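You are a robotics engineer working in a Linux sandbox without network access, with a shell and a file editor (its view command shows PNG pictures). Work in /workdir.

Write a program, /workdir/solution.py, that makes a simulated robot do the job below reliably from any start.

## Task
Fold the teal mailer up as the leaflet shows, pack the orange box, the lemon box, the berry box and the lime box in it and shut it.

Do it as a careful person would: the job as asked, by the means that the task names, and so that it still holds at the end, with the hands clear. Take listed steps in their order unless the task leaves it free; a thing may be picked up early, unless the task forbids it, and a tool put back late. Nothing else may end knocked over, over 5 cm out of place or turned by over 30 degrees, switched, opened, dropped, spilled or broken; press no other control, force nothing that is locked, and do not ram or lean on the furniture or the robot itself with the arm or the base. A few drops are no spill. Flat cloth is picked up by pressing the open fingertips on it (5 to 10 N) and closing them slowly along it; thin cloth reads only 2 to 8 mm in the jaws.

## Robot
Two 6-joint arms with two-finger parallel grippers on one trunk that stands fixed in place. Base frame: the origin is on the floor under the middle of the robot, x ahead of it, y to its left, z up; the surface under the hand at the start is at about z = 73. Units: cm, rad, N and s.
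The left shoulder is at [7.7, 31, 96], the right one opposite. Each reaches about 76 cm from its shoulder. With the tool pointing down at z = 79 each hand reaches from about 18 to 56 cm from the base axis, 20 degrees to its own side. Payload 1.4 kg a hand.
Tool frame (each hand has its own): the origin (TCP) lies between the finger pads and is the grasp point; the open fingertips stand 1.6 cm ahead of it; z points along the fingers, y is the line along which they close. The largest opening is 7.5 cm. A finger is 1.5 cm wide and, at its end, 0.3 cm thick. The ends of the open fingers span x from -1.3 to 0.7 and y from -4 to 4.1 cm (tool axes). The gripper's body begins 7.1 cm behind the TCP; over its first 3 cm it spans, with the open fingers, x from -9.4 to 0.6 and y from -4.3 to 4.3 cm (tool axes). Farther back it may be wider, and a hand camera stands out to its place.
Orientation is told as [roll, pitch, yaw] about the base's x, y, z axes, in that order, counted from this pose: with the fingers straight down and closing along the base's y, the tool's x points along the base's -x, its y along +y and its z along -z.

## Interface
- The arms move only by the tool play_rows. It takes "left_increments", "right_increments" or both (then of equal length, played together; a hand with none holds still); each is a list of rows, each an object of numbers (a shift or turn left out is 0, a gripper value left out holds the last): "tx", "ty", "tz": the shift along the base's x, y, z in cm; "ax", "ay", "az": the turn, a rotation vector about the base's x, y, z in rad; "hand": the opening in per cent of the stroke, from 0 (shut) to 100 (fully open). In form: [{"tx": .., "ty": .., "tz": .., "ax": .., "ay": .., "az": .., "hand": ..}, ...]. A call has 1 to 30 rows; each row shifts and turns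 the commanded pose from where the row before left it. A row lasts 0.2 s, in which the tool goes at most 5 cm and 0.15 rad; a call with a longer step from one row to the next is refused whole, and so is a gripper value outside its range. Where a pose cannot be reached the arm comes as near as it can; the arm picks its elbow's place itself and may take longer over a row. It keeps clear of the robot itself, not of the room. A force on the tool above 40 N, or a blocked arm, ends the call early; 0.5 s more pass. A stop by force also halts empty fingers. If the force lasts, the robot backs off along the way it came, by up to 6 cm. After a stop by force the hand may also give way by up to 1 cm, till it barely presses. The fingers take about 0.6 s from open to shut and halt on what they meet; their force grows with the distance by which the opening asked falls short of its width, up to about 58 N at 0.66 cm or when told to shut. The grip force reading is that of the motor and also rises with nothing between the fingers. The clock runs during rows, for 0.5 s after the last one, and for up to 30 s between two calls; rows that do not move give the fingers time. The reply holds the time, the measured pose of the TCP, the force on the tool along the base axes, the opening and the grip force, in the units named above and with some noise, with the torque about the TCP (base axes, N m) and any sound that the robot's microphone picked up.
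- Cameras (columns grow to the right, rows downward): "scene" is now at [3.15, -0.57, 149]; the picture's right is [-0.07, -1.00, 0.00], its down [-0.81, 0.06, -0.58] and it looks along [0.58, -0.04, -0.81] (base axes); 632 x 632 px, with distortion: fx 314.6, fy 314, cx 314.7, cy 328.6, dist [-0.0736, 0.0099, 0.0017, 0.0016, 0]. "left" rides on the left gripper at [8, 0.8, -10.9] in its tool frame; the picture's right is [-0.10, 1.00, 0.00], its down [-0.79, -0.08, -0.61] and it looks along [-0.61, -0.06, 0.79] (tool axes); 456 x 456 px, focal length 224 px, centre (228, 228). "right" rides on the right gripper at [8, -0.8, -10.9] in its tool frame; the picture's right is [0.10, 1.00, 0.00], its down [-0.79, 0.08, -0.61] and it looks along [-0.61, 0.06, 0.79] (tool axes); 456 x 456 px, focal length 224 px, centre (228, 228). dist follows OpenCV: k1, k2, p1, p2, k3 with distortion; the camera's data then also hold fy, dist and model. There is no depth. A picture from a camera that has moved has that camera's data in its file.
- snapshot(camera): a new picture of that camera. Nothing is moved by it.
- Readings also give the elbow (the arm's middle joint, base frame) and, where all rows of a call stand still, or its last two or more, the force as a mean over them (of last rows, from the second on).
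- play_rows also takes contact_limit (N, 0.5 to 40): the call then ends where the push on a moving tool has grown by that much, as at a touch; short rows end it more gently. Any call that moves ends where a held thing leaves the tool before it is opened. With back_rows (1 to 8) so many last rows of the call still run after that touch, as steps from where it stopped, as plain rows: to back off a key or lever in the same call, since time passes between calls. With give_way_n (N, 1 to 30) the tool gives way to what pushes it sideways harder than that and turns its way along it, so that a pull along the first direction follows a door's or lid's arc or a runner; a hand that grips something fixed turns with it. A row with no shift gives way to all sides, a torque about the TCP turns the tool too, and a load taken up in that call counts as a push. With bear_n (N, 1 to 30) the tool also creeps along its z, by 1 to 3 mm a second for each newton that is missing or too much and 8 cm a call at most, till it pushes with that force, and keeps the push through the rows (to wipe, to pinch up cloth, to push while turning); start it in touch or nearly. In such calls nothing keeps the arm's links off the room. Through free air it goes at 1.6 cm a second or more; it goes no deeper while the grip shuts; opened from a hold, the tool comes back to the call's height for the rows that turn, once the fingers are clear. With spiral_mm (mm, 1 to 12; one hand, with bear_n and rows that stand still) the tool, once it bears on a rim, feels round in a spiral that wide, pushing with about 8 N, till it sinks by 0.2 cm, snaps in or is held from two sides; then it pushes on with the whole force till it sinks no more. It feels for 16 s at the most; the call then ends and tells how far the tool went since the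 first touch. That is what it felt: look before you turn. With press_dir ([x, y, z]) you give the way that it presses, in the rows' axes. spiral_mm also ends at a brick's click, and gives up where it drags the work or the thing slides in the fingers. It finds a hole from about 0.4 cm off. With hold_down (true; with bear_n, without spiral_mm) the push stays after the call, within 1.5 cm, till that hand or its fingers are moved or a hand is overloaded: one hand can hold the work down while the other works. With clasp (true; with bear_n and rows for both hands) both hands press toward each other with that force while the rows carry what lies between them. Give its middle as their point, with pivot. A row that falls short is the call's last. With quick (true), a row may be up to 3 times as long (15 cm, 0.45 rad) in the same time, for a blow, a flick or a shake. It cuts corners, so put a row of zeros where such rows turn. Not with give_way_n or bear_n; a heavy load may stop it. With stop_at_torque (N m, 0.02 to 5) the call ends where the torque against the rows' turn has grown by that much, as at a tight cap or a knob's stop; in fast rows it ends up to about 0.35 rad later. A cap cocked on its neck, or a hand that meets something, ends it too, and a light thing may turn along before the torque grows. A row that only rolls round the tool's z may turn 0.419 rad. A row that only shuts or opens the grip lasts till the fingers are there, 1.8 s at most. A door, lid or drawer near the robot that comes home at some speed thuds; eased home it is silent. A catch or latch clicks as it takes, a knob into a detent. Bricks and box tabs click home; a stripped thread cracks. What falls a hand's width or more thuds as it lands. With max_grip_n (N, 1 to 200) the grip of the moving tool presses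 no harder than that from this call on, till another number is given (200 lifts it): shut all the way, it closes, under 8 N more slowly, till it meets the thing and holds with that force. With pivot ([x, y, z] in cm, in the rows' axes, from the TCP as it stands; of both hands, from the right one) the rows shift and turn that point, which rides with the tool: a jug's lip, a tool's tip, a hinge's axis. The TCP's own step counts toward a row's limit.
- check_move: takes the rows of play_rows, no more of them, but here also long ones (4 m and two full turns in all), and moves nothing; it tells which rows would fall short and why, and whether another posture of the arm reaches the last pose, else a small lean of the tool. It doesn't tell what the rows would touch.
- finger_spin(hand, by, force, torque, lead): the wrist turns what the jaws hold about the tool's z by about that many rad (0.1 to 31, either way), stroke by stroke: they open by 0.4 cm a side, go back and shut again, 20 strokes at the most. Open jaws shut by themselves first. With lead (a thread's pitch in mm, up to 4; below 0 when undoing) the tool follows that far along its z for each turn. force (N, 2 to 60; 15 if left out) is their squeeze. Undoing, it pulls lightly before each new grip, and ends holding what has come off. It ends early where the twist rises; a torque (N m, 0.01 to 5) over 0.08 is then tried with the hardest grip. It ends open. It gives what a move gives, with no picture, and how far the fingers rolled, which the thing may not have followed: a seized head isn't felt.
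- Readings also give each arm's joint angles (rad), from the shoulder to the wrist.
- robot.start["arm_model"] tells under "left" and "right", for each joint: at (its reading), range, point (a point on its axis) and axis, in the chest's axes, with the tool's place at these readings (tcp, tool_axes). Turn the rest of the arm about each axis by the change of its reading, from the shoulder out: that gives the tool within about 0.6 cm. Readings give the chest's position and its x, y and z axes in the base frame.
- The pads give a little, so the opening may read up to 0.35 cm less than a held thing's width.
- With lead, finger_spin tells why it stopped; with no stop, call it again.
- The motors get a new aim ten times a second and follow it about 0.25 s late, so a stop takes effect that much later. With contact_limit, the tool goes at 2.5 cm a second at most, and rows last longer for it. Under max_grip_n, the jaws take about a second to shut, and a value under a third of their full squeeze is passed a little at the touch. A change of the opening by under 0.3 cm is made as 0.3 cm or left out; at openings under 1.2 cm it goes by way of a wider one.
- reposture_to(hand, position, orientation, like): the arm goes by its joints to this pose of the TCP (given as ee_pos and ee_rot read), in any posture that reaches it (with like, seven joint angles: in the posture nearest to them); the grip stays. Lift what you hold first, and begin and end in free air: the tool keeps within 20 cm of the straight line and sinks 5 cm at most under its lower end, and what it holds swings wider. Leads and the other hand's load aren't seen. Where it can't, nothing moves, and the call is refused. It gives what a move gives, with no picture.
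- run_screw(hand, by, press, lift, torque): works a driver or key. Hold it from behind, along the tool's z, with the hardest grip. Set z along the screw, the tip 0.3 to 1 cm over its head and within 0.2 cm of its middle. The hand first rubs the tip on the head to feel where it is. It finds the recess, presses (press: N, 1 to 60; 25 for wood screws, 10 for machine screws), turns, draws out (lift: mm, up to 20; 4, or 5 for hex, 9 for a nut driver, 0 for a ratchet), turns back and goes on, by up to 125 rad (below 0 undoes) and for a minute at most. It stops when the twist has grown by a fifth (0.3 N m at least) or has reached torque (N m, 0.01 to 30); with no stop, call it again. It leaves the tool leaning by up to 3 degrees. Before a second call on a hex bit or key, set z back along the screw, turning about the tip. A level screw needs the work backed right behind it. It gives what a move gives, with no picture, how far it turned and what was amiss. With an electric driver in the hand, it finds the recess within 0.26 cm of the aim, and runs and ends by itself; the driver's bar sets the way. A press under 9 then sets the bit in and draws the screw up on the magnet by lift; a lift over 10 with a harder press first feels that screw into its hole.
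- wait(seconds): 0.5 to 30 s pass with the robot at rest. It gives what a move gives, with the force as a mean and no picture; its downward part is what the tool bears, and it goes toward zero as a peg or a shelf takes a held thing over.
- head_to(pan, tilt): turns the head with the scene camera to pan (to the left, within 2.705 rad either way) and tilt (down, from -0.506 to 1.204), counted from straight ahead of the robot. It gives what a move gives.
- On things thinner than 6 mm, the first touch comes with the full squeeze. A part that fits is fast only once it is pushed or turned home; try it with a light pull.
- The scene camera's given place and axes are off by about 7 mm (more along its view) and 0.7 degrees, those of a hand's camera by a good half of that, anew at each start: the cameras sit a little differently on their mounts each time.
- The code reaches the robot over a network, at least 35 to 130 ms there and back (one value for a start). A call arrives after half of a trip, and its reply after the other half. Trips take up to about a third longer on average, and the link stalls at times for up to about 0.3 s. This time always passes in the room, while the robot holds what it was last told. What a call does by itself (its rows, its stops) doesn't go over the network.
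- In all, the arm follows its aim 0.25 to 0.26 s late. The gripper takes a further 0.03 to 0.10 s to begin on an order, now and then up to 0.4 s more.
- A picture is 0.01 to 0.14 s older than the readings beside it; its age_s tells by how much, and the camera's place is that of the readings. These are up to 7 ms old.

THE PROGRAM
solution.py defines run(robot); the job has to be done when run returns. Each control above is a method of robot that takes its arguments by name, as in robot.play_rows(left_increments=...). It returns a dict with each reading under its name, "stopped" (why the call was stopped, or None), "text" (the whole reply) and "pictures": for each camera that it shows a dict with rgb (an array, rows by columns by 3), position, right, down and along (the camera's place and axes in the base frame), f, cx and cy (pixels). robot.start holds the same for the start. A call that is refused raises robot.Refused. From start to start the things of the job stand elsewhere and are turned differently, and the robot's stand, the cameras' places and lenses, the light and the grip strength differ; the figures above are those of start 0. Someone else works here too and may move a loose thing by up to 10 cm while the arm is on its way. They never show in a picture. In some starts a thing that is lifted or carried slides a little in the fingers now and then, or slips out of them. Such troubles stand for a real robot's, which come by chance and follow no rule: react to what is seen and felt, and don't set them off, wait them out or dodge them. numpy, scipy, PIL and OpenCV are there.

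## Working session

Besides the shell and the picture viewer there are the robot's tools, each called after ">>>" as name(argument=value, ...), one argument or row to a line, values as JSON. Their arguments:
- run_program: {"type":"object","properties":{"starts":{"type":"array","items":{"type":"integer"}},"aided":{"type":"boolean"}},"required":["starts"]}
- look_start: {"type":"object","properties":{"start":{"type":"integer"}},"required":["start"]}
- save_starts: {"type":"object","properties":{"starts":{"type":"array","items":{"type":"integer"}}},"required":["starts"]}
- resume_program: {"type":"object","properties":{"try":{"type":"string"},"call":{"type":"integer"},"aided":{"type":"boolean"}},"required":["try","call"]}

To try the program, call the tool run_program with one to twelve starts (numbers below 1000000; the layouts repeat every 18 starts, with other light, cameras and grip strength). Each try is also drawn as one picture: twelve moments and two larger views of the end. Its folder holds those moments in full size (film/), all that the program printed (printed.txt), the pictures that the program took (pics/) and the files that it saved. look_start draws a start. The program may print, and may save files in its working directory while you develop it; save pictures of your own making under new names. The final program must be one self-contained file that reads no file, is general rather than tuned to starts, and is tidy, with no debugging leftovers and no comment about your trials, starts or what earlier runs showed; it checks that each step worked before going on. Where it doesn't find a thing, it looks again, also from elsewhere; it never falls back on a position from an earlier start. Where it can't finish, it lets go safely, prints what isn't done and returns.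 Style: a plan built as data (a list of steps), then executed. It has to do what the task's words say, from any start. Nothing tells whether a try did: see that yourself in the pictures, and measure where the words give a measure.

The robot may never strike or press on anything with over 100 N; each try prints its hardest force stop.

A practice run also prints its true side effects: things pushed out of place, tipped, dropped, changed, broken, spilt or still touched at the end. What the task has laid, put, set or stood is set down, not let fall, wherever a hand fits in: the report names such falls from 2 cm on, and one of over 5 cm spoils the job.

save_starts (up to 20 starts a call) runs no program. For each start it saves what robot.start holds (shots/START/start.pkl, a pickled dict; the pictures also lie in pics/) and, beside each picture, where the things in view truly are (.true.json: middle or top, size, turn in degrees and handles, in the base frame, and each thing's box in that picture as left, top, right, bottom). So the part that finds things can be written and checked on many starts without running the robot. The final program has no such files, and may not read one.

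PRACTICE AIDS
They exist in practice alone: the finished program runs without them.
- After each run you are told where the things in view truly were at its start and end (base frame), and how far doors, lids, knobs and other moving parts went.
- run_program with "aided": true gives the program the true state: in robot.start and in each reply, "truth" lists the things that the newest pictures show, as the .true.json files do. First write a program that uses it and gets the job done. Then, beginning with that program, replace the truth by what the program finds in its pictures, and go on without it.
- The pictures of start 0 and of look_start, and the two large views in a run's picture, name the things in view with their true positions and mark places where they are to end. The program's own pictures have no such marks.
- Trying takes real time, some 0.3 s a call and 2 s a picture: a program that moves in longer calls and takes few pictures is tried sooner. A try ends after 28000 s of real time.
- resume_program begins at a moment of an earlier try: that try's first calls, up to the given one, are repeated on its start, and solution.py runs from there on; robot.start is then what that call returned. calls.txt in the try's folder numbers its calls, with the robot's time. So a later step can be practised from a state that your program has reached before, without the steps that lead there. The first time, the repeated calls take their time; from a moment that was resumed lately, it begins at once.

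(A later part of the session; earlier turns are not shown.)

```bash
cd /workdir; cat src/b_vision.py src/b_wstate.py src/b_xboxes.py
```

```text
# ---------------------------------------------------------------- pictures

class View:
    """A picture, with its camera's place and the colour measures that the searches use."""

    def __init__(self, camera, picture):
        self.camera, self.joints, self.rgb = camera, None, picture["rgb"]
        self.position = np.array(picture["position"], float)
        axes = np.array([picture["right"], picture["down"], picture["along"]], float).T
        self.axes = Rotation.from_matrix(axes).as_matrix()
        self.told = (self.position, self.axes)
        self.focal = np.array([picture["f"], picture.get("fy", picture["f"])], float)
        self.centre = np.array([picture["cx"], picture["cy"]], float)
        self.dist = np.array(picture.get("dist", np.zeros(5)), float)
        self.smooth = cv2.GaussianBlur(self.rgb.astype(np.float32), (0, 0), 0.7)
        red, green, blue = np.moveaxis(self.smooth + 4, 2, 0)
        self.cyan = np.minimum(np.log(green / red), np.log(blue / red))
        self.yellow = np.minimum(np.log(green / blue), np.log(red / blue))
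        self.contrast = blue - red

    def ride_on(self, arm):
        """Keep the camera's place in the tool's frame, with the angles that the joints had."""
        tcp, tool = arm.chain.pose(arm.joints)
        self.told = ((self.position - tcp) @ tool, tool.T @ self.axes)
        self.joints = arm.joints - BACKLASH * arm.lead / FRICTION

    def project(self, points):
        local = (np.asarray(points, float) - self.position) @ self.axes
        depth = np.maximum(local[..., 2], 1e-3)
        x, y = np.clip(local[..., 0] / depth, -1.5, 1.5), np.clip(local[..., 1] / depth, -1.5, 1.5)
        k1, k2, p1, p2, k3 = self.dist
        r2 = x * x + y * y
        gain = 1 + r2 * (k1 + r2 * (k2 + r2 * k3))
        bent = np.stack([x * gain + 2 * p1 * x * y + p2 * (r2 + 2 * x * x),
                         y * gain + p1 * (r2 + 2 * y * y) + 2 * p2 * x * y], -1)
        return bent * self.focal + self.centre

    def sample(self, image, pixels, outside=0.0):
        return map_coordinates(image, [pixels[..., 1], pixels[..., 0]], order=1, cval=outside)

    def from_above(self, image, xs, ys, z):
        """The image as it would look on the level plane z, rows along xs and columns along ys."""
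        grid = np.stack(np.broadcast_arrays(xs[:, None], ys[None, :], z), -1)
        pixels = self.project(grid).astype(np.float32)
        return cv2.remap(image, pixels[..., 0], pixels[..., 1], cv2.INTER_LINEAR)

    def cover(self, mailer):
        """The pixels that a mailer would take up."""
        mask = np.zeros(self.cyan.shape, np.uint8)
        for outline in mailer.outlines().values():
            if ((outline - self.position) @ self.axes[:, 2]).min() > 1:
                cv2.fillPoly(mask, [np.round(self.project(outline) * 16).astype(np.int32)], 1, shift=4)
        return mask


TEAL, WOOD = 0.33, 0.28         # least cyan of the mailer, least yellow of the table


def find_blank(view):
    """The flat blank's rough place in a scene picture, and the share of it that shows as teal."""
    cell, reach = 0.5, 26
    xs, ys = np.arange(-10, 95, cell), np.arange(-60, 60, cell)
    teal = view.from_above((view.cyan > TEAL).astype(np.float32), xs, ys, TABLE_Z)
    wood = view.from_above((view.yellow > WOOD).astype(np.float32), xs, ys, TABLE_Z)
    size = int(2 * reach / cell) + 1
    best = (-np.inf, None)
    for yaw in range(-180, 180, 4):
        shape = np.zeros((size, size), np.uint8)
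        for outline in Mailer({"x": reach, "y": reach, "yaw": yaw}).outlines().values():
            cv2.fillPoly(shape, [np.round(outline[:, 1::-1] / cell).astype(np.int32)], 1)
        rim = cv2.dilate(shape, np.ones((9, 9))) - shape
        score = (cv2.matchTemplate(teal - wood, shape.astype(np.float32), cv2.TM_CCORR)
                 - cv2.matchTemplate(teal, rim.astype(np.float32), cv2.TM_CCORR)) / shape.sum()
        i, j = np.unravel_index(score.argmax(), score.shape)
        if score[i, j] > best[0]:
            best = (score[i, j], Mailer({"x": xs[i] + reach, "y": ys[j] + reach, "yaw": float(yaw)}))
    return best[1], best[0]


def _edge_points(spacing=0.45):
    """For each panel, points along its outline and the outward direction there."""
    result = {}
    for name, (_, _, _, outline) in PANELS.items():
        points, outward = [], []
        for a, b in zip(outline, np.roll(outline, -1, 0)):
            length = np.linalg.norm(b - a)
            if length > 0.9:
                for t in np.linspace(0.35 / length, 1 - 0.35 / length, int(length / spacing)):
                    points.append(a + t * (b - a))
                    outward.append(np.cross(b - a, UP) / length)
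        result[name] = (np.array(points), np.array(outward))
    return result


EDGES = _edge_points()


class Edges:
    """Points of the mailer's outline, each matched to a place in one picture."""

    def __init__(self, view, mailer, reach):
        self.view = view
        frames, cover = mailer.frames(), view.cover(mailer)
        self.matches = {}
        steps = np.arange(-reach - 2.5, reach + 2.6, 0.5)
        for name, (flat, outward) in EDGES.items():
            rot, shift = frames[name]
            points = flat @ rot.T + shift
            pixels = view.project(points)
            along = view.project(points + 0.05 * np.cross(UP, outward) @ rot.T) - pixels
            normal = unit(along[:, ::-1] * [1, -1] + 1e-9)
            normal *= np.sign(((view.project(points + 0.05 * outward @ rot.T) - pixels) * normal).sum(1))[:, None]
            face = np.sign(((view.project(points + 0.05 * rot[:, 2]) - pixels) * normal).sum(1))
            flat = flat + face[:, None] * UP * CARD / 2
            pixels = view.project(flat @ rot.T + shift)
            free = sum(view.sample(cover, pixels + k * normal, 1) for k in (2.5, 4.0)) == 0
            line = pixels[:, None] + steps[:, None] * normal[:, None]
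            cyan, yellow, contrast = (view.sample(image, line) for image in (view.cyan, view.yellow, view.contrast))
            drop = contrast[:, 4:-6] - contrast[:, 6:-4]
            peak = (drop >= contrast[:, 3:-7] - contrast[:, 5:-5]) & (drop > contrast[:, 5:-5] - contrast[:, 7:-3])
            found = peak & (cyan[:, :-10] > TEAL) & (yellow[:, 10:] > WOOD) & (drop > 0.2 * (contrast[:, :-10] - contrast[:, 10:]))
            pick = np.where(found, np.abs(steps[5:-5]), np.inf).argmin(1)
            keep = free & found.any(1) & ((points - view.position) @ view.axes[:, 2] > 3)
            if keep.any():
                window = np.take_along_axis(contrast, pick[:, None] + np.arange(1, 10), 1)
                weight = np.maximum(-np.diff(window, axis=1), 0) ** 2 + 1e-9
                offset = steps[pick + 5] + weight @ np.arange(-1.75, 1.8, 0.5) / weight.sum(1)
                self.matches[name] = (flat[keep], (pixels + offset[:, None] * normal)[keep], normal[keep])

    def misses(self, frames):
        """Distances (px) of the matched places from the outline."""
        if not self.matches:
            return np.zeros(0)
        points = np.vstack([flat @ frames[name][0].T + frames[name][1] for name, (flat, _, _) in self.matches.items()])
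        pixels, normals = (np.vstack([match[k] for match in self.matches.values()]) for k in (1, 2))
        return ((self.view.project(points) - pixels) * normals).sum(1)


def soften(misses, scale):
    """Residuals whose squares sum to a Cauchy loss."""
    return np.sign(misses) * np.sqrt(np.log1p((misses / scale) ** 2))


def fit_outline(views, unpack, x, spreads, reaches, extra=lambda x: []):
    """Fit parameters x (about zero, with these spreads) to the mailer's outline in the pictures.

    unpack(x) places the views' cameras and returns the mailer for each view. Gives x and each view's misses.
    """
    def misses(x):
        mailers = unpack(x)
        frames = {id(mailer): mailer.frames() for mailer in set(mailers)}
        return [e.misses(frames[id(mailer)]) for e, mailer in zip(edges, mailers)]

    def residuals(x):
        return np.concatenate([0.6 * soften(miss, max(0.6, reach / 5)) for miss in misses(x)] + [x / spreads, extra(x)])

    for reach in reaches:
        edges = [Edges(view, mailer, reach) for view, mailer in zip(views, unpack(x))]
        x = least_squares(residuals, x, x_scale=spreads, max_nfev=6).x
    return x, misses(x)


# ---------------------------------------------------------------- the mailer's state from pictures

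def _borders(spacing=0.7):
    """Points along all cut edges and creases: panel's number, flat place, direction, and whether on the panel's crease."""
    def on_crease(point, name):
        _, hinge, axis, outline = PANELS[name]
        return np.linalg.norm(np.cross(point - hinge, axis)) < 0.01 and cv2.pointPolygonTest(
            np.float32(outline[:, :2]), tuple(point[:2]), True) > -0.02

    rows = []
    for number, (name, (parent, _, _, outline)) in enumerate(PANELS.items()):
        for a, b in zip(outline, np.roll(outline, -1, 0)):
            count = int(np.linalg.norm(b - a) / spacing + 0.3)
            for point in a + np.outer((np.arange(count) + 0.5) / max(count, 1), b - a):
                if not any(on_crease(point, child) for child in PANELS if PANELS[child][0] == name):
                    rows.append((number, point, (b - a) / count, bool(parent) and on_crease(point, name)))
    return map(np.array, zip(*rows))


def _panel_map(cell=0.05):
    """The number of the panel at each place of the flat blank."""
    numbers = np.full((int(50 / cell),) * 2, -1, np.int16)
    for number, (*_, outline) in enumerate(PANELS.values()):
        cv2.fillPoly(numbers, [np.round((outline[:, 1::-1] + 25) / cell).astype(np.int32)], number)
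    return lambda places: numbers[tuple(np.clip((np.moveaxis(places, -1, 0) + 25) / cell + 0.5, 0, len(numbers) - 1).astype(int))]


OWNER, BORDER, ALONG, IS_CREASE = _borders()
PANEL_AT = _panel_map()
CORNERS = np.vstack([outline for *_, outline in PANELS.values()])
CORNER_OWNER = np.repeat(np.arange(len(PANELS)), [len(outline) for *_, outline in PANELS.values()])
CORNER_SPLITS = np.flatnonzero(np.diff(CORNER_OWNER)) + 1


def crowding(pixels, normals, lengths, weights):
    """For each piece of border, how many pieces lie on the same line of the picture there."""
    shown = np.flatnonzero(weights)
    pairs = shown[cKDTree(pixels[shown]).query_pairs(6, output_type="ndarray")]
    own, other = np.vstack([pairs, pairs[:, ::-1]]).T
    (dx, dy), (nx, ny) = (pixels[other] - pixels[own]).T, normals[own].T
    shared = np.clip((lengths[own] + lengths[other]) / 2 - np.abs(dx * ny - dy * nx), 0, np.minimum(lengths[own], lengths[other]))
    close = np.clip(1.3 - np.abs(dx * nx + dy * ny) / 2.2, 0, 1) * (normals[own] * normals[other]).sum(1) ** 2
    return 1 + np.bincount(own, weights[other] * close * shared, len(pixels)) / lengths


class Evidence:
    """What one picture tells about the mailer: where it is teal, and where the teal ends or changes its shade."""

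    def __init__(self, view):
        self.view = view
        core, near = np.uint8(view.cyan > TEAL), np.ones((5, 5))
        low, high = cv2.erode(view.contrast, near), cv2.dilate(view.contrast, near)
        teal = np.where(cv2.erode(core, near), 1, cv2.dilate(core, near) * (view.contrast - low) / (high - low + 1e-3))
        light = view.smooth.max(2)
        hand = (light < 0.5 * np.median(light[view.yellow > WOOD])) & (view.cyan < 0.15)
        known = 1 - cv2.dilate(cv2.morphologyEx(np.float32(hand), cv2.MORPH_OPEN, near), near)
        self.area = np.float32(known * (2 * teal - 1))
        inside = cv2.erode(np.float32(core), np.ones((3, 3)))
        shade = np.log(cv2.GaussianBlur(view.smooth[..., 1:].mean(2), (0, 0), 0.6) + 4)
        slopes = [gain * cv2.Sobel(image, cv2.CV_32F, *axis, ksize=1) / 2
                  for image, gain in ((cv2.GaussianBlur(np.float32(teal), (0, 0), 0.7), 2.5 * known), (shade, 20 * inside)) for axis in ((1, 0), (0, 1))]
        self.slopes, self.known = np.dstack(slopes), known

    def score(self, corners, points, along, weights, rots, shifts, flat, nudge):
        view, mask = self.view, np.zeros(self.area.shape, np.uint8)
        for outline in np.split(np.round((view.project(corners) + nudge) * 16).astype(np.int32), CORNER_SPLITS):
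            cv2.fillPoly(mask, [outline], 1, shift=4)
        eye = np.einsum("kij,ki->kj", rots, view.position - shifts)[:, None]
        crossing = (flat[..., 2] * eye[..., 2] < 0) & (np.abs(flat[..., 2]) > 0.1)
        panel, index = np.nonzero(crossing)
        near, far = flat[crossing], eye[panel, 0]
        hits = near[:, :2] + (near[:, 2] / (near[:, 2] - far[:, 2]))[:, None] * (far - near)[:, :2]
        weights = weights.copy()
        weights[index[PANEL_AT(hits) == panel]] = 0
        pixels = view.project(points)
        across = (view.project(points + along) - pixels)[:, ::-1] * [1, -1]
        length = np.linalg.norm(across, axis=1) + 1e-6
        place = np.float32(pixels + nudge)[None]
        slopes, known = (cv2.remap(image, place, None, cv2.INTER_LINEAR)[0] for image in (self.slopes, self.known))
        steep = np.abs((slopes.reshape(-1, 2, 2) * across[:, None]).sum(2)).max(1) / length
        area = cv2.mean(self.area, mask)[0] * cv2.countNonZero(mask)
        weights /= crowding(pixels, across / length[:, None], length, weights)
        return 0.3 * area + (weights * length * (steep / (0.6 + steep) * 1.6 - 0.35 * known)).sum()


def likeness(evidence, mailer, nudges):
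    """How well the pictures, each shifted by some pixels, show a mailer in this state."""
    rots, shifts = map(np.array, zip(*mailer.frames().values()))
    points = np.einsum("nij,nj->ni", rots[OWNER], BORDER) + shifts[OWNER]
    along = np.einsum("nij,nj->ni", rots[OWNER], ALONG)
    corners = np.einsum("nij,nj->ni", rots[CORNER_OWNER], CORNERS) + shifts[CORNER_OWNER]
    bends = np.abs([mailer.values.get(name, 0) for name in PANELS])
    weights = np.where(IS_CREASE, np.clip(bends[OWNER] / 30 - 0.5, 0, 1), 1.0)
    flat = (points - shifts[:, None]) @ rots
    sunk = np.maximum(TABLE_Z - corners[:, 2], 0).sum()
    return sum(e.score(corners, points, along, weights, rots, shifts, flat, nudge) for e, nudge in zip(evidence, nudges)) - 20 * sunk


def climb(score, x, lines):
    """Move x to the best of each line's offsets in turn; gives x and its score."""
    best = score(x)
    for offsets in lines:
        scores = [score(x + offset) for offset in offsets]
        if max(scores) > best:
            x, best = x + offsets[np.argmax(scores)], max(scores)
    return x, best


def fit_mailer(views, before, expected, fixed):
    """The mailer's state in the pictures; the values named in `expected` have been worked on and may be anything."""
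    evidence, guess, before = [Evidence(view) for view in views], before.but(expected | fixed), before.but(fixed)
    keys = [*PLACE, *list(PANELS)[1:]]
    axis = {key: row * (key not in fixed) for key, row in zip(keys + [0, 1, 2, 3], np.eye(len(keys) + 4))}
    spreads = np.array([10, 10, 30] + [12 if key in expected else 5 for key in keys[3:]] + [1.5] * 4)

    def score(x):
        mailer, nudges = guess.moved(keys, x), [np.zeros(2), *x[-4:].reshape(2, 2)]
        if any(mailer[key] > (112 if key == "tuck" else 94) for key in keys[3:]):
            return -np.inf
        return likeness(evidence, mailer, nudges) - 3 * np.log1p((x / spreads) ** 2).sum() - (x[-4:] ** 2).sum()

    def lines(directions, step, count):
        return [np.outer(step * np.r_[-count:0, 1:count + 1], direction) for direction in directions if direction.any()]

    places = [0.15 * axis["x"], 0.15 * axis["y"], 0.6 * axis["yaw"]]
    creases = {key: axis[key] + axis.get(key.replace("inner", "rim"), 0) * key.endswith("inner") for key in keys[3:] if "rim" not in key}
    creases = {key: direction / (2.5 if key in ("back", "lid") or "inner" in key else 1) for key, direction in creases.items()}
    counter = [axis[a] - axis[b] for a, b in (("back", "lid"), ("lid", "tuck"), ("left outer", "left rim"), ("right outer", "right rim"))]
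    worked = [direction for key, direction in creases.items() if key in expected]
    starts = [np.zeros(len(axis)), np.array([before[key] - guess[key] for key in keys] + [0] * 4)][:1 + bool(expected)]
    rough = lines(places, 10, 7) + lines(places, 3, 3) + lines(worked, 6, 20) + lines(places, 1.5, 2) + lines(worked, 2.5, 3)
    x, _ = max((climb(score, x, rough) for x in starts), key=lambda fit: fit[1])
    fine = [*places, *(0.4 * axis[k] for k in range(4))]
    for step, count in ((4, 6), (2, 2), (0.8, 2)):
        x, _ = climb(score, x, lines(fine, step / 3, 2) + lines([*creases.values(), *counter], step, count))
    return guess.moved(keys, climb(score, x, lines(fine, 0.15, 2))[0])


# ---------------------------------------------------------------- the boxes and the table

BOX = np.array([8.2, 3.15, 1.8])
LABEL = np.array([7.3, 2.4])
BOXES = ("orange", "lemon", "berry", "lime")
COLOURS = {"wood": (0, 0), "white": (-0.12, 0.46), "teal": (-0.7, 0.45),       # log of red and blue to green, less the wood's
           "orange": (0.42, -0.5), "lemon": (0.03, -0.7), "berry": (0.42, 0.7), "lime": (-0.42, -0.35)}

Box = namedtuple("Box", "bottom axes")          # middle of the underside; x along its length


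def colour_maps(view):
    """For each known colour, how likely each pixel is to show it."""
    logs = np.log(view.smooth + 4)
    chroma = logs[..., ::2] - logs[..., 1:2]
    chroma -= np.median(chroma[(view.yellow > WOOD) & (view.smooth.max(2) < 250)], 0)
    distances = np.array([((chroma - np.float32(colour)) ** 2).sum(2) for colour in COLOURS.values()])
    weights = np.exp((distances.min(0) - distances) / 0.06)
    return dict(zip(COLOURS, weights / weights.sum(0)))


def rectangle(size, z, count=12):
    """Points along a level rectangle's border."""
    t = np.linspace(-0.5, 0.5, count)
    ends = np.full(count, 0.5)
    points = np.vstack([np.c_[t, ends], np.c_[t, -ends], np.c_[ends, t][1::2], np.c_[-ends, t][1::2]])
    return np.c_[points * size, np.full(len(points), z)]


def box_score(view, maps, name, box, blur):
    """How well a picture shows the box's label and colour at this place: about 1 for a clear view."""
    def share(colour, points):
        return view.sample(maps[colour], view.project(points @ box.axes.T + box.bottom)).mean()

    eye = (view.position - box.bottom) @ box.axes
    label = share("white", rectangle(LABEL - blur, BOX[2])) - share("white", rectangle(LABEL + blur, BOX[2]))
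    walls = np.vstack([rectangle(BOX[:2], z) for z in (0.3, 0.9, 1.5)])
    facing = ((np.abs(walls[:, :2]) > BOX[:2] / 2 - 0.01) & (np.sign(walls[:, :2]) * eye[:2] > BOX[:2] / 2)).any(1)
    painted = np.vstack([walls[facing], rectangle((LABEL + BOX[:2]) / 2, BOX[2])])
    return (label + share(name, painted) - share(name, rectangle(BOX[:2] + 3.5, BOX[2] / 2))) / 1.5


def fit_box(view, maps, name, placed, spans):
    """The best of the boxes placed(x) for parameters x within their spans, and its score."""
    x, pixel = np.zeros(len(spans)), np.linalg.norm(placed(np.zeros(len(spans))).bottom - view.position) / view.focal[0]
    for zoom in (1, 0.5, 0.2, 0.08):
        for k, span in enumerate(spans):
            tries = x + np.outer(np.linspace(-zoom, zoom, 9), span * np.eye(len(spans))[k])
            scores = [box_score(view, maps, name, placed(t), max(0.8 * zoom, 2 * pixel, 0.25)) for t in tries]
            x = tries[np.argmax(scores)]
    return placed(x), max(scores)


def fit_lying(view, maps, name, box, reach):
    return fit_box(view, maps, name, lambda x: Box(box.bottom + box.axes @ [x[1], x[0], 0], about(UP, x[2]) @ box.axes),
                   [reach, reach, 10])


def find_boxes(view):
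    """The boxes that a picture shows lying on the table."""
    maps, cell = colour_maps(view), 0.35
    xs, ys = np.arange(15, 85, cell), np.arange(-62, 62, cell)
    flat = {colour: view.from_above(maps[colour], xs, ys, TABLE_Z + BOX[2]) for colour in ("white", *BOXES)}
    grid = np.stack(np.meshgrid(*[np.arange(-20, 21) * cell] * 2, indexing="ij"), -1)
    best = {name: (0.0, None) for name in BOXES}
    for yaw in range(0, 180, 10):
        beyond = (np.abs(grid @ about(UP, yaw)[:2, :2]) - LABEL / 2).max(2)
        inside, rim, around = (np.float32(zone / zone.sum()) for zone in (
            beyond < -0.1, (beyond > 0) & (beyond < 0.9), (beyond > 1.8) & (beyond < 2.8)))
        label = np.maximum(cv2.filter2D(flat["white"], -1, inside - rim), 0.05)
        for name in BOXES:
            score = label * cv2.filter2D(flat[name], -1, rim - around)
            i, j = np.unravel_index(score.argmax(), score.shape)
            if score[i, j] > best[name][0]:
                best[name] = (score[i, j], Box(np.array([xs[i], ys[j], TABLE_Z]), about(UP, yaw)))
    fits = {name: fit_lying(view, maps, name, box, 0.6) for name, (_, box) in best.items() if box}
    return {name: box for name, (box, score) in fits.items() if score > BOX_SHOWS and not any(
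        better > score and np.linalg.norm(other.bottom - box.bottom) < 2.5 for other, better in fits.values())}


BOX_SHOWS = 0.3
HULL = np.array([(x, side * y, -z) for x, y, z in ((9.8, 2, 12.5), (0.5, 6, 8), (-9.4, 4.5, 8), (-4.4, 4, 17), (-4.4, 4, 23))
                 for side in (-1, 1)])          # outer points of a hand, from its fingertip


class Table:
    """A map of the free table top round the blank, and the places chosen on it to work at."""

    CELL = 0.5
    XS, YS = np.arange(10, 90, CELL), np.arange(-60, 60, CELL)

    def __init__(self, view, mailer, boxes):
        wood = view.from_above(np.float32(view.yellow > WOOD), self.XS, self.YS, TABLE_Z) > 0.5
        light = view.from_above(view.smooth[..., 1], self.XS, self.YS, TABLE_Z)
        seam = cv2.morphologyEx(light, cv2.MORPH_CLOSE, np.ones((1, 7))) > 1.3 * light
        seam = cv2.morphologyEx(np.uint8(seam), cv2.MORPH_OPEN, np.ones((9, 1)))
        things = self.cover([*mailer.outlines().values(), *map(footprint, boxes.values())], 1.5)
        top = cv2.morphologyEx(np.uint8(wood & (seam == 0) | things), cv2.MORPH_OPEN, np.ones((3, 3)))
        _, parts = cv2.connectedComponents(top, connectivity=4)
        self.top = parts == np.bincount(parts[things]).argmax()
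        bare = self.top & ~things
        front = np.percentile(self.XS[bare[:, np.abs(self.YS) < 25].argmax(0)], 25)
        band = (self.XS > front + 3) & (self.XS < front + 30)
        left = np.median(self.YS[::-1][self.top[band, ::-1].argmax(1)])
        self.top &= (self.XS[:, None] >= front) & (self.YS <= left)
        y = np.clip(left - 37, -5, 2)
        ahead = self.top[self.XS > front + 15][:, np.abs(self.YS - y) < 9]
        back = front + 15 + self.CELL * np.percentile(ahead.argmin(0), 20)
        first = np.clip(min(back - 25.5, max(35.5, front + 12.5)), 31, 43)
        self.edges = (front, back, left)
        self.places = {name: Mailer({"x": x, "y": y, "yaw": -90.0})
                       for name, x in (("first", first), ("flat", min(first, 35.5)), ("upright", 41.5))}

    def has_room(self, pose):
        """Whether a hand in this pose keeps away from what stands behind and beside the free top."""
        points, (_, back, left) = pose.tip + HULL @ pose.axes.T, self.edges
        x, y, _ = points[points[:, 2] < TABLE_Z + 19].T
        free = self.top[tuple(np.minimum(np.searchsorted(cells, at), len(cells) - 1) for cells, at in ((self.XS, x), (self.YS, y)))]
        return bool(((left - 82 < y) & (y < left + 10) & (free | (x < back - 1) | (y > left - 3))).all())

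    def cover(self, polygons, margin):
        """The cells within a margin of these polygons."""
        mask = np.zeros((len(self.XS), len(self.YS)), np.uint8)
        for polygon in polygons:
            cells = (np.asarray(polygon)[:, :2] - [self.XS[0], self.YS[0]]) / self.CELL
            cv2.fillPoly(mask, [np.round(cells[:, ::-1]).astype(np.int32)], 1)
        return cv2.distanceTransform(1 - mask, cv2.DIST_L2, 3) * self.CELL <= margin


def footprint(box, margin=(0, 0)):
    corners = np.array([[1, 1, 0], [1, -1, 0], [-1, -1, 0], [-1, 1, 0]]) * np.r_[BOX[:2] / 2 + margin, 0]
    return corners @ box.axes.T + box.bottom
```

```bash
cd /workdir; cat dev/harness.py dev/mk.sh dev/sum.py dev/film.py dev/show.py dev/peek3.py dev/ed.py dev/dry.py; ls runs | tail -20
```

```text
import sys
GAUGE=[0,np.zeros(3),np.zeros(3)]
def gauged(t):
    t={k:v for k,v in t.items() if k!='tilt'}; p=about(UP,GAUGE[0])@(np.array([t['x'],t['y'],0])-GAUGE[1])+GAUGE[2]
    return Mailer(t|dict(x=p[0],y=p[1],yaw=t['yaw']+GAUGE[0]))
_calibrate=calibrate
def calibrate(rig,sightings):
    m,mi=_calibrate(rig,sightings)
    if TRUTH:
        GAUGE[:]=wrap(m['yaw']-TRUTH['yaw']),np.array([TRUTH['x'],TRUTH['y'],0]),np.array([m['x'],m['y'],0])
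    say('cal',[(len(k),round(float(np.median(abs(k))),2)) if len(k) else 0 for k in mi],np.round(GAUGE[0],1),(GAUGE[2]-GAUGE[1]).round(1))
    return m,mi
def say(*a):
    with open('log.txt','a') as f: print(*a,file=f)
_fit=globals().get('fit_mailer'); LAST={}
def fit_mailer(views,mailer,expected,fixed):
    with open('see.pkl','ab') as f: pickle.dump(dict(n=ROBOT[0].n,tag=TAG[0],before=mailer.values,expected=expected,fixed=fixed,truth=gauged(TRUTH).values if TRUTH else None),f)
    m=gauged(TRUTH) if CHEAT else _fit(views,mailer,expected,fixed)
    ch={k:v for k,v in m.values.items() if abs(v-LAST.get(k,0))>(0.3 if k in 'xy' else 1.5) or k in expected}; LAST.update(m.values)
    s=' '.join(f'{ab(k)}={x:.{1 if k in "xy" else 0}f}' for k,x in ch.items())
    if TRUTH and not CHEAT:
        FRESH={k for f in SEEN[-3:] for k in f}
        t=gauged(TRUTH); s+=' ERR '+' '.join(f'{ab(k)}{wrap(m[k]-x):+.{1 if k in ("x","y","yaw") else 0}f}' for k,x in t.values.items() if k in FRESH and k not in fixed and abs(wrap(m[k]-x))>(0.25 if k in 'xy' else 1 if k=='yaw' else 4))
    say('     ->',s); return m
def flat(o):
    if type(o).__name__ in('Job','Rig','Arm','Chain','Mailer','Pose','Table'): return ('@',type(o).__name__,{k:flat(v) if k!='sightings' else [0]*len(v) for k,v in o.__dict__.items() if k not in('robot','reply','scene')})
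    if type(o).__name__=='Box': return ('#',*o)
    if isinstance(o,dict): return {k:flat(v) for k,v in o.items()}
    if isinstance(o,list): return [flat(v) for v in o]
    return o
def unflat(o):
    if isinstance(o,tuple) and o and isinstance(o[0],str) and o[0]=='#': return Box(*o[1:])
    if isinstance(o,tuple) and len(o)==3 and isinstance(o[0],str) and o[0]=='@':
        x=object.__new__(globals()[o[1]]); x.__dict__.update({k:unflat(v) for k,v in o[2].items()})
        if o[1]=='Arm': x.limits=x.chain.limits.copy(); x.limits[2,0]=LEAST_ELBOW
        return x
    if isinstance(o,dict): return {k:unflat(v) for k,v in o.items()}
    if isinstance(o,list): return [unflat(v) for v in o]
    return o
ROBOT=[None]; SUM=[]; K=[0]; ONLY=None
def save(job,name):
    import zlib
    open(f'ck{name}.pkl','wb').write(zlib.compress(pickle.dumps(dict(n=ROBOT[0].n,k=K[0],job=flat(job),gauge=GAUGE,truth=TRUTH,boxt=BOXT))))
def _wrap(name):
    f=getattr(Job,name)
    def g(job,*a):
        TAG[0]=' '.join([name,*[x for x in a if isinstance(x,str)]]); SUM.append(TAG[0])
        say(f"[c{ROBOT[0].n} t{job.rig.reply['time_s']:.0f}]",TAG[0]); save(job,f'c{ROBOT[0].n}')
        try: return f(job,*a)
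        except Exception as e:
            t=ROBOT[0].last['text'] if hasattr(ROBOT[0],'last') else ''; i=t.find('out of reach')
            say('     !!',f'c{ROBOT[0].n}',str(e)[:60],t[i:i+200].split('\n')[0] if i>=0 else ''); raise
    g.__name__=name; return g
_move=Rig.move
def move(rig,side,*poses,**o):
    _move(rig,side,*poses,**o)
    if TAG[0].startswith('lift_edge') and len(poses)>2:
        a=rig.arms[side]; t=truth_of(rig.reply); k=TAG[0][10:]
        with open('log.txt','a') as f: print('  o%.2f z%.2f a%.0f'%(a.opening,a.pose.tip[2]-a.goal.tip[2],t.get(k,np.nan)),end='',file=f)
Rig.move=move
_done={}
def _patch(step):
    act,*a=step.action
    return step._replace(action=(_done.setdefault(act.__name__,_wrap(act.__name__)),*a),needs=tuple(map(_patch,step.needs)))
def run(robot):
    import zlib,collections
    ck=pickle.loads(zlib.decompress(base64.b64decode(CK))) if CK else None
    robot=ROBOT[0]=Counting(robot,ck['n'] if ck else 0); first=0
    if ck:
        job=unflat(ck['job']); job.rig.robot=robot; job.__dict__.setdefault('clicked',set(job.latched)); job.holder=None; job.rig.reply=robot.start; first=ck['k']; GAUGE[:]=ck['gauge']; TRUTH.update(ck['truth']); BOXT.update(ck['boxt']); job.scene=job.rig.look('scene')
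    else: job=Job(robot)
    t0=time.process_time()
    for k,step in list(enumerate(PLAN))[first:STOP]:
        K[0]=k; save(job,k)
        if ONLY is not None and k==first: step=step._replace(needs=(),tries=ONLY) if ONLY>0 else step._replace(tries=-ONLY)
        say(f'== {k} c{robot.n}')
        try: carry_out(job,_patch(step))
        except (Trouble,robot.Refused) as e:
            print('FAILED',k,e); say('FAILED',k,e); break
    else:
        k=len(PLAN[:STOP]); open(f'ck{k}.pkl','wb').write(zlib.compress(pickle.dumps(dict(n=robot.n,k=k,job=flat(job),gauge=GAUGE,truth=TRUTH,boxt=BOXT)))); print('DONE',k)
    try: job.rest(*SIDES)
    except Trouble: t=robot.last['text']; print('REST',t[t.find('out of reach'):][:300])
    print('c',robot.n,'cpu %.0f'%(time.process_time()-t0),{k:n for k,n in collections.Counter(SUM).items() if n>1})
#!/bin/sh
# mk.sh CHEAT STOP [run_dir_prefix step] ; extra code in dev/extra.py if EXTRA is set
cd /workdir
cat src/[a-y]_*.py dev/rec.py dev/harness.py > solution.py
[ -n "$EXTRA" ] && cat $EXTRA >> solution.py
python3 - "$@" >> solution.py <<'P'
import sys,base64,glob,pickle,zlib
a=sys.argv; print('CHEAT=',a[1]); print('STOP=',a[2])
if len(a)>3:
    f=glob.glob(f'runs/{a[3]}/ck{a[4]}.pkl')[0]; b=open(f,'rb').read()
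    print('CK=',repr(base64.b64encode(b).decode())); print(f,'call',pickle.loads(zlib.decompress(b))['n'],file=sys.stderr)
else: print('CK=None')
P
python3 -m py_compile solution.py
import sys,glob,re
# sum.py run : one line per start
for d in sorted(glob.glob(f'/workdir/runs/{sys.argv[1]}*'),key=lambda d:int(d.split('start')[1])):
    try: L=open(d+'/log.txt').read()
    except OSError: print(d,'no log'); continue
    out=[]
    for blk in re.split(r'^== ',L,flags=re.M)[1:]:
        k=blk.split()[0]; acts=re.findall(r'^\[c\d+ t\d+\] (\S+)',blk,flags=re.M)
        s=''.join({'slide':'s','park':'p','lift_edge':'L','right_walls':'W','survey':'v'}.get(a,'x') for a in acts)
        if s not in('x','v',''): out.append(f"{k}:{s}{'!'*blk.count('!!')}")
    P=open(d+'/printed.txt').read().strip().split('\n')
    print(d.split('_start')[1],' '.join(out),'|',' '.join(p for p in P if p.startswith(('FAILED','DONE','Stopped')) or 'Error' in p)[:110],re.findall(r't(\d+)\]',L)[-1:])
exec(open('/workdir/dev/lab.py').read())
# film.py run camera n0 n1 step [cols size x0 y0 w]
a=sys.argv; R=[r for r in records(a[1]) if r['camera']==a[2] and int(a[3])<=r['n']<=int(a[4])][::int(a[5])]
cols,size,x0,y0,w=map(int,a[6:11]) if len(a)>6 else (5,260,212,210,208) if a[2]=='scene' else (5,260,0,0,456)
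ims=[]
for r in R:
    im=cv2.resize(view_of(r).rgb[y0:y0+w,x0:x0+w],(size,size),interpolation=cv2.INTER_CUBIC); im=(255*(im/255)**.7).astype(np.uint8)
    cv2.putText(im,str(r['n']),(3,14),0,.5,(255,0,0),1); ims.append(im)
sheet(ims,cols)
exec(open('/workdir/dev/lab.py').read())
# show.py run n... : refit and overlay
ims=[]; N=list(map(int,sys.argv[2:]))
for s in sees(sys.argv[1]):
    if any(abs(s['n']-n)<=1 for n in N):
        V=[view_of(r) for r in s['recs']]; m=fit_mailer(V,Mailer(s['before']),s['expected'],s.get('fixed',{})); ims+=crops(V,m)
        print(s['n'],s['tag'],state(m),'ERR',errs(m,s),'| fresh',*[f"{ab(k)}={s['truth'][k]:.0f}" for k in s['fresh'] if k in('front','back','lid','tuck')])
sheet([(255*(i/255)**.75).astype(np.uint8) for i in ims],3)
# PEEK=(tag prefix, rows per chunk, cameras, keys); only while PON[0]
_play=Rig.play; PON=[True]
def play(rig,tracks,holding=False,**o):
    if not PON[0] or not TAG[0].startswith(PEEK[0]): return _play(rig,tracks,holding,**o)
    count=max(map(len,tracks.values())); full={h:[row_at(r,(k+1)/count) for k in range(count)] for h,r in tracks.items()}
    for k in range(0,count,PEEK[1]):
        _play(rig,{h:r[k:k+PEEK[1]] for h,r in full.items()},holding,**o); peek(rig,*tracks)
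def peek(rig,*sides):
    t={}; tag=TAG[0]; TAG[0]='peek'
    for c in PEEK[2]: rig.look(c); t.update(truth_of(rig.robot.last))
    TAG[0]=tag; m=gauged(TRUTH); f=lambda v,p=1:','.join(f'{x:.{p}f}' for x in v)
    say('  ',rig.robot.n,*[f"{h[0]} {f(m.local(a.pose.tip))} e{f((a.pose.tip-a.goal.tip)@m.axes)} o{a.opening:.1f} F{f(np.array(rig.reply[h+'_contact_force'])@m.axes,0)}" for h,a in rig.arms.items() if h in sides],brief({k:t[k] for k in PEEK[3] if k in t}))
Rig.play=play
def sub(p,*pairs):
    p='/workdir/'+p; s=open(p).read()
    for a,b in pairs:
        assert s.count(a)==1,(p,a,s.count(a))
        s=s.replace(a,b)
    open(p,'w').write(s)
exec(open('/workdir/dev/lab.py').read())
src=open('/workdir/dev/off.py').read(); exec(src[src.index("START="):src.index("import json,glob")])
class FakeRobot:
    class Refused(Exception): pass
    start=START
    def wait(s,**k): return None
NOTES={}
def note(k,v): NOTES[k]=min(NOTES.get(k,99),v)
def play(self,tracks,holding=False,**o):
    count=max(len(r) for r in tracks.values()); job=JOB[0]
    for k in range(count):
        for side,rows in tracks.items():
            q,f,op=row_at(rows,(k+1)/count); a=self.arms[side]; a.wanted=a.joints=q; a.force=f
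            if op is not None: a.opening=max(op,3.05 if job.carrying==side or o.get('max_grip_n')==15 and job.mode=='box' else 0) if job.mode!='lift' or op>=STROKE else op+2.8
            p=a.pose; lo,hi=a.chain.limits.T; lo=lo.copy(); lo[2]=.35; mg=np.degrees(np.minimum(q-lo,hi-q))
            if mg.min()<6: note(f'{side[0]}.j{mg.argmin()}',mg.min())
            b=min((p.tip+p.axes@pt)[0]-least for pt,least in BODY_LIMITS)
            w=p.tip+p.axes@[0,0,-21.6]
            if b<0 and abs(w[1])<30 and w[2]<99: note(f'{side[0]}.body',b)
        if k%2==0 and (SW[0] or k%6==0):
            Cs={h:cloud(h,a.pose,a.opening,a.joints)[0] for h,a in self.arms.items()}
            d=cKDTree(np.vstack(list(Cs['left'].values()))[::3]).query(np.vstack(list(Cs['right'].values()))[::3],distance_upper_bound=6)[0].min()
            if d<3.4: note('hands'+'~'*SW[0],d)
            if SW[0]:
                for h in tracks:
                    P=np.vstack([c[::4] for c in Cs[h].values()]); P=P[(np.abs(job.mailer.local(P))<[22,27,22]).all(1)]
                    for m in job.states if len(P) else ():
                        fr=m.frames()
                        for n in PANELS:
                            d=pdist(P,n,fr).min()
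                            if d<1.5: note(f'{h[0]}~{n}',d)
Rig.play=play; Rig.wait=lambda s,t:None; Rig.settle=lambda s,*a,**k:None; Rig.look=lambda s,c:None
_mb=Rig.move_both; SW=[0]; JOB=[None]
def mb(self,paths,**o):
    SW[0]=int(any(p[0].pace is None for p in paths.values())); _mb(self,paths,**o)
Rig.move_both=mb
Watcher.confirm=lambda s:None
def dry(x0,y0,dyaw=0,dx=0,only=None):
    job=JOB[0]=Job(FakeRobot()); job.table=T=object.__new__(Table); T.edges=(20,70,y0+37); T.top=np.ones((len(T.XS),len(T.YS)),bool)
    T.places={n:Mailer(dict(x=x,y=y0,yaw=-90.)) for n,x in (('first',x0),('flat',min(x0,35.5)),('upright',41.5))}
    job.mailer=T.places['first']; job.states=[job.mailer]; job.mode=''; job.rest(*SIDES); job.look_out(*SIDES)
    def do(step,force=False):
        if step.action[0] in (Job.survey,Job.park) or step.done(job,0) and not force: return
        for n in step.needs: do(n)
        act,*args=step.action; ex=step.expected if isinstance(step.expected,dict) else {}
        job.mode={Job.lift_edge:'lift',Job.pack:'box'}.get(act,'')
        if act==Job.pack:
            job.boxes[args[0]]=Box(np.array([38+10*(args[0] in('berry','lime')),y0+(28 if args[0] in('orange','berry') else -28),73.]),np.eye(3)); job.rest(*SIDES)
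        NOTES.clear(); job.states=[job.mailer,job.mailer.but(ex)]
        if not only or act.__name__ in only:
            try: ex=ex|(act(job,*args) or {}); job.look_out(*SIDES)
            except (Trouble,StopIteration) as e: NOTES[str(e)]=0; job.touching.clear(); n=dict(NOTES); job.look_out(*SIDES); NOTES.clear(); NOTES.update(n)
        elif act==Job.slide: job.mailer=job.mailer.but({k:T.places[args[0]][k] for k in PLACE})
        if act==Job.slide: ex=ex|{k:T.places[args[0]][k]+d for k,d in zip(PLACE,(dx,0,dyaw))}
        if NOTES: print('  ',act.__name__,*args[:2],{k:round(float(v),1) for k,v in NOTES.items()})
        job.mailer=job.mailer.but(ex); job.latched={h for h in SIDES if job.mailer[h+' outer']>76}
    print('x0,y0',x0,y0,dyaw,dx)
    for step in PLAN:
        do(step)
        if step.action[0]==Job.latch_side:
            h=step.action[1]; keep=job.mailer; job.mailer=keep.but({h+' outer':50,h+' rim':50,h+' inner':50}); job.latched.discard(h); do(step._replace(needs=()),True); job.mailer=keep
        if step.action[0]==Job.lower_lid: do(slide('upright'),True)
fit_lying=lambda v,m,n,b,r:(b,1); colour_maps=lambda v:None
if __name__=='__main__':
    for a in sys.argv[1].split():
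        dry(*map(float,a.split(',')),only=sys.argv[2:])
112_start6
113_start6
114_start6
115_start6
116_start6
117_start1
117_start10
117_start12
117_start2
117_start3
117_start4
118_start2
119_start3
120_start2
121_start2
122_start2
123_start2
124_start3
125_start3
126_start3
```

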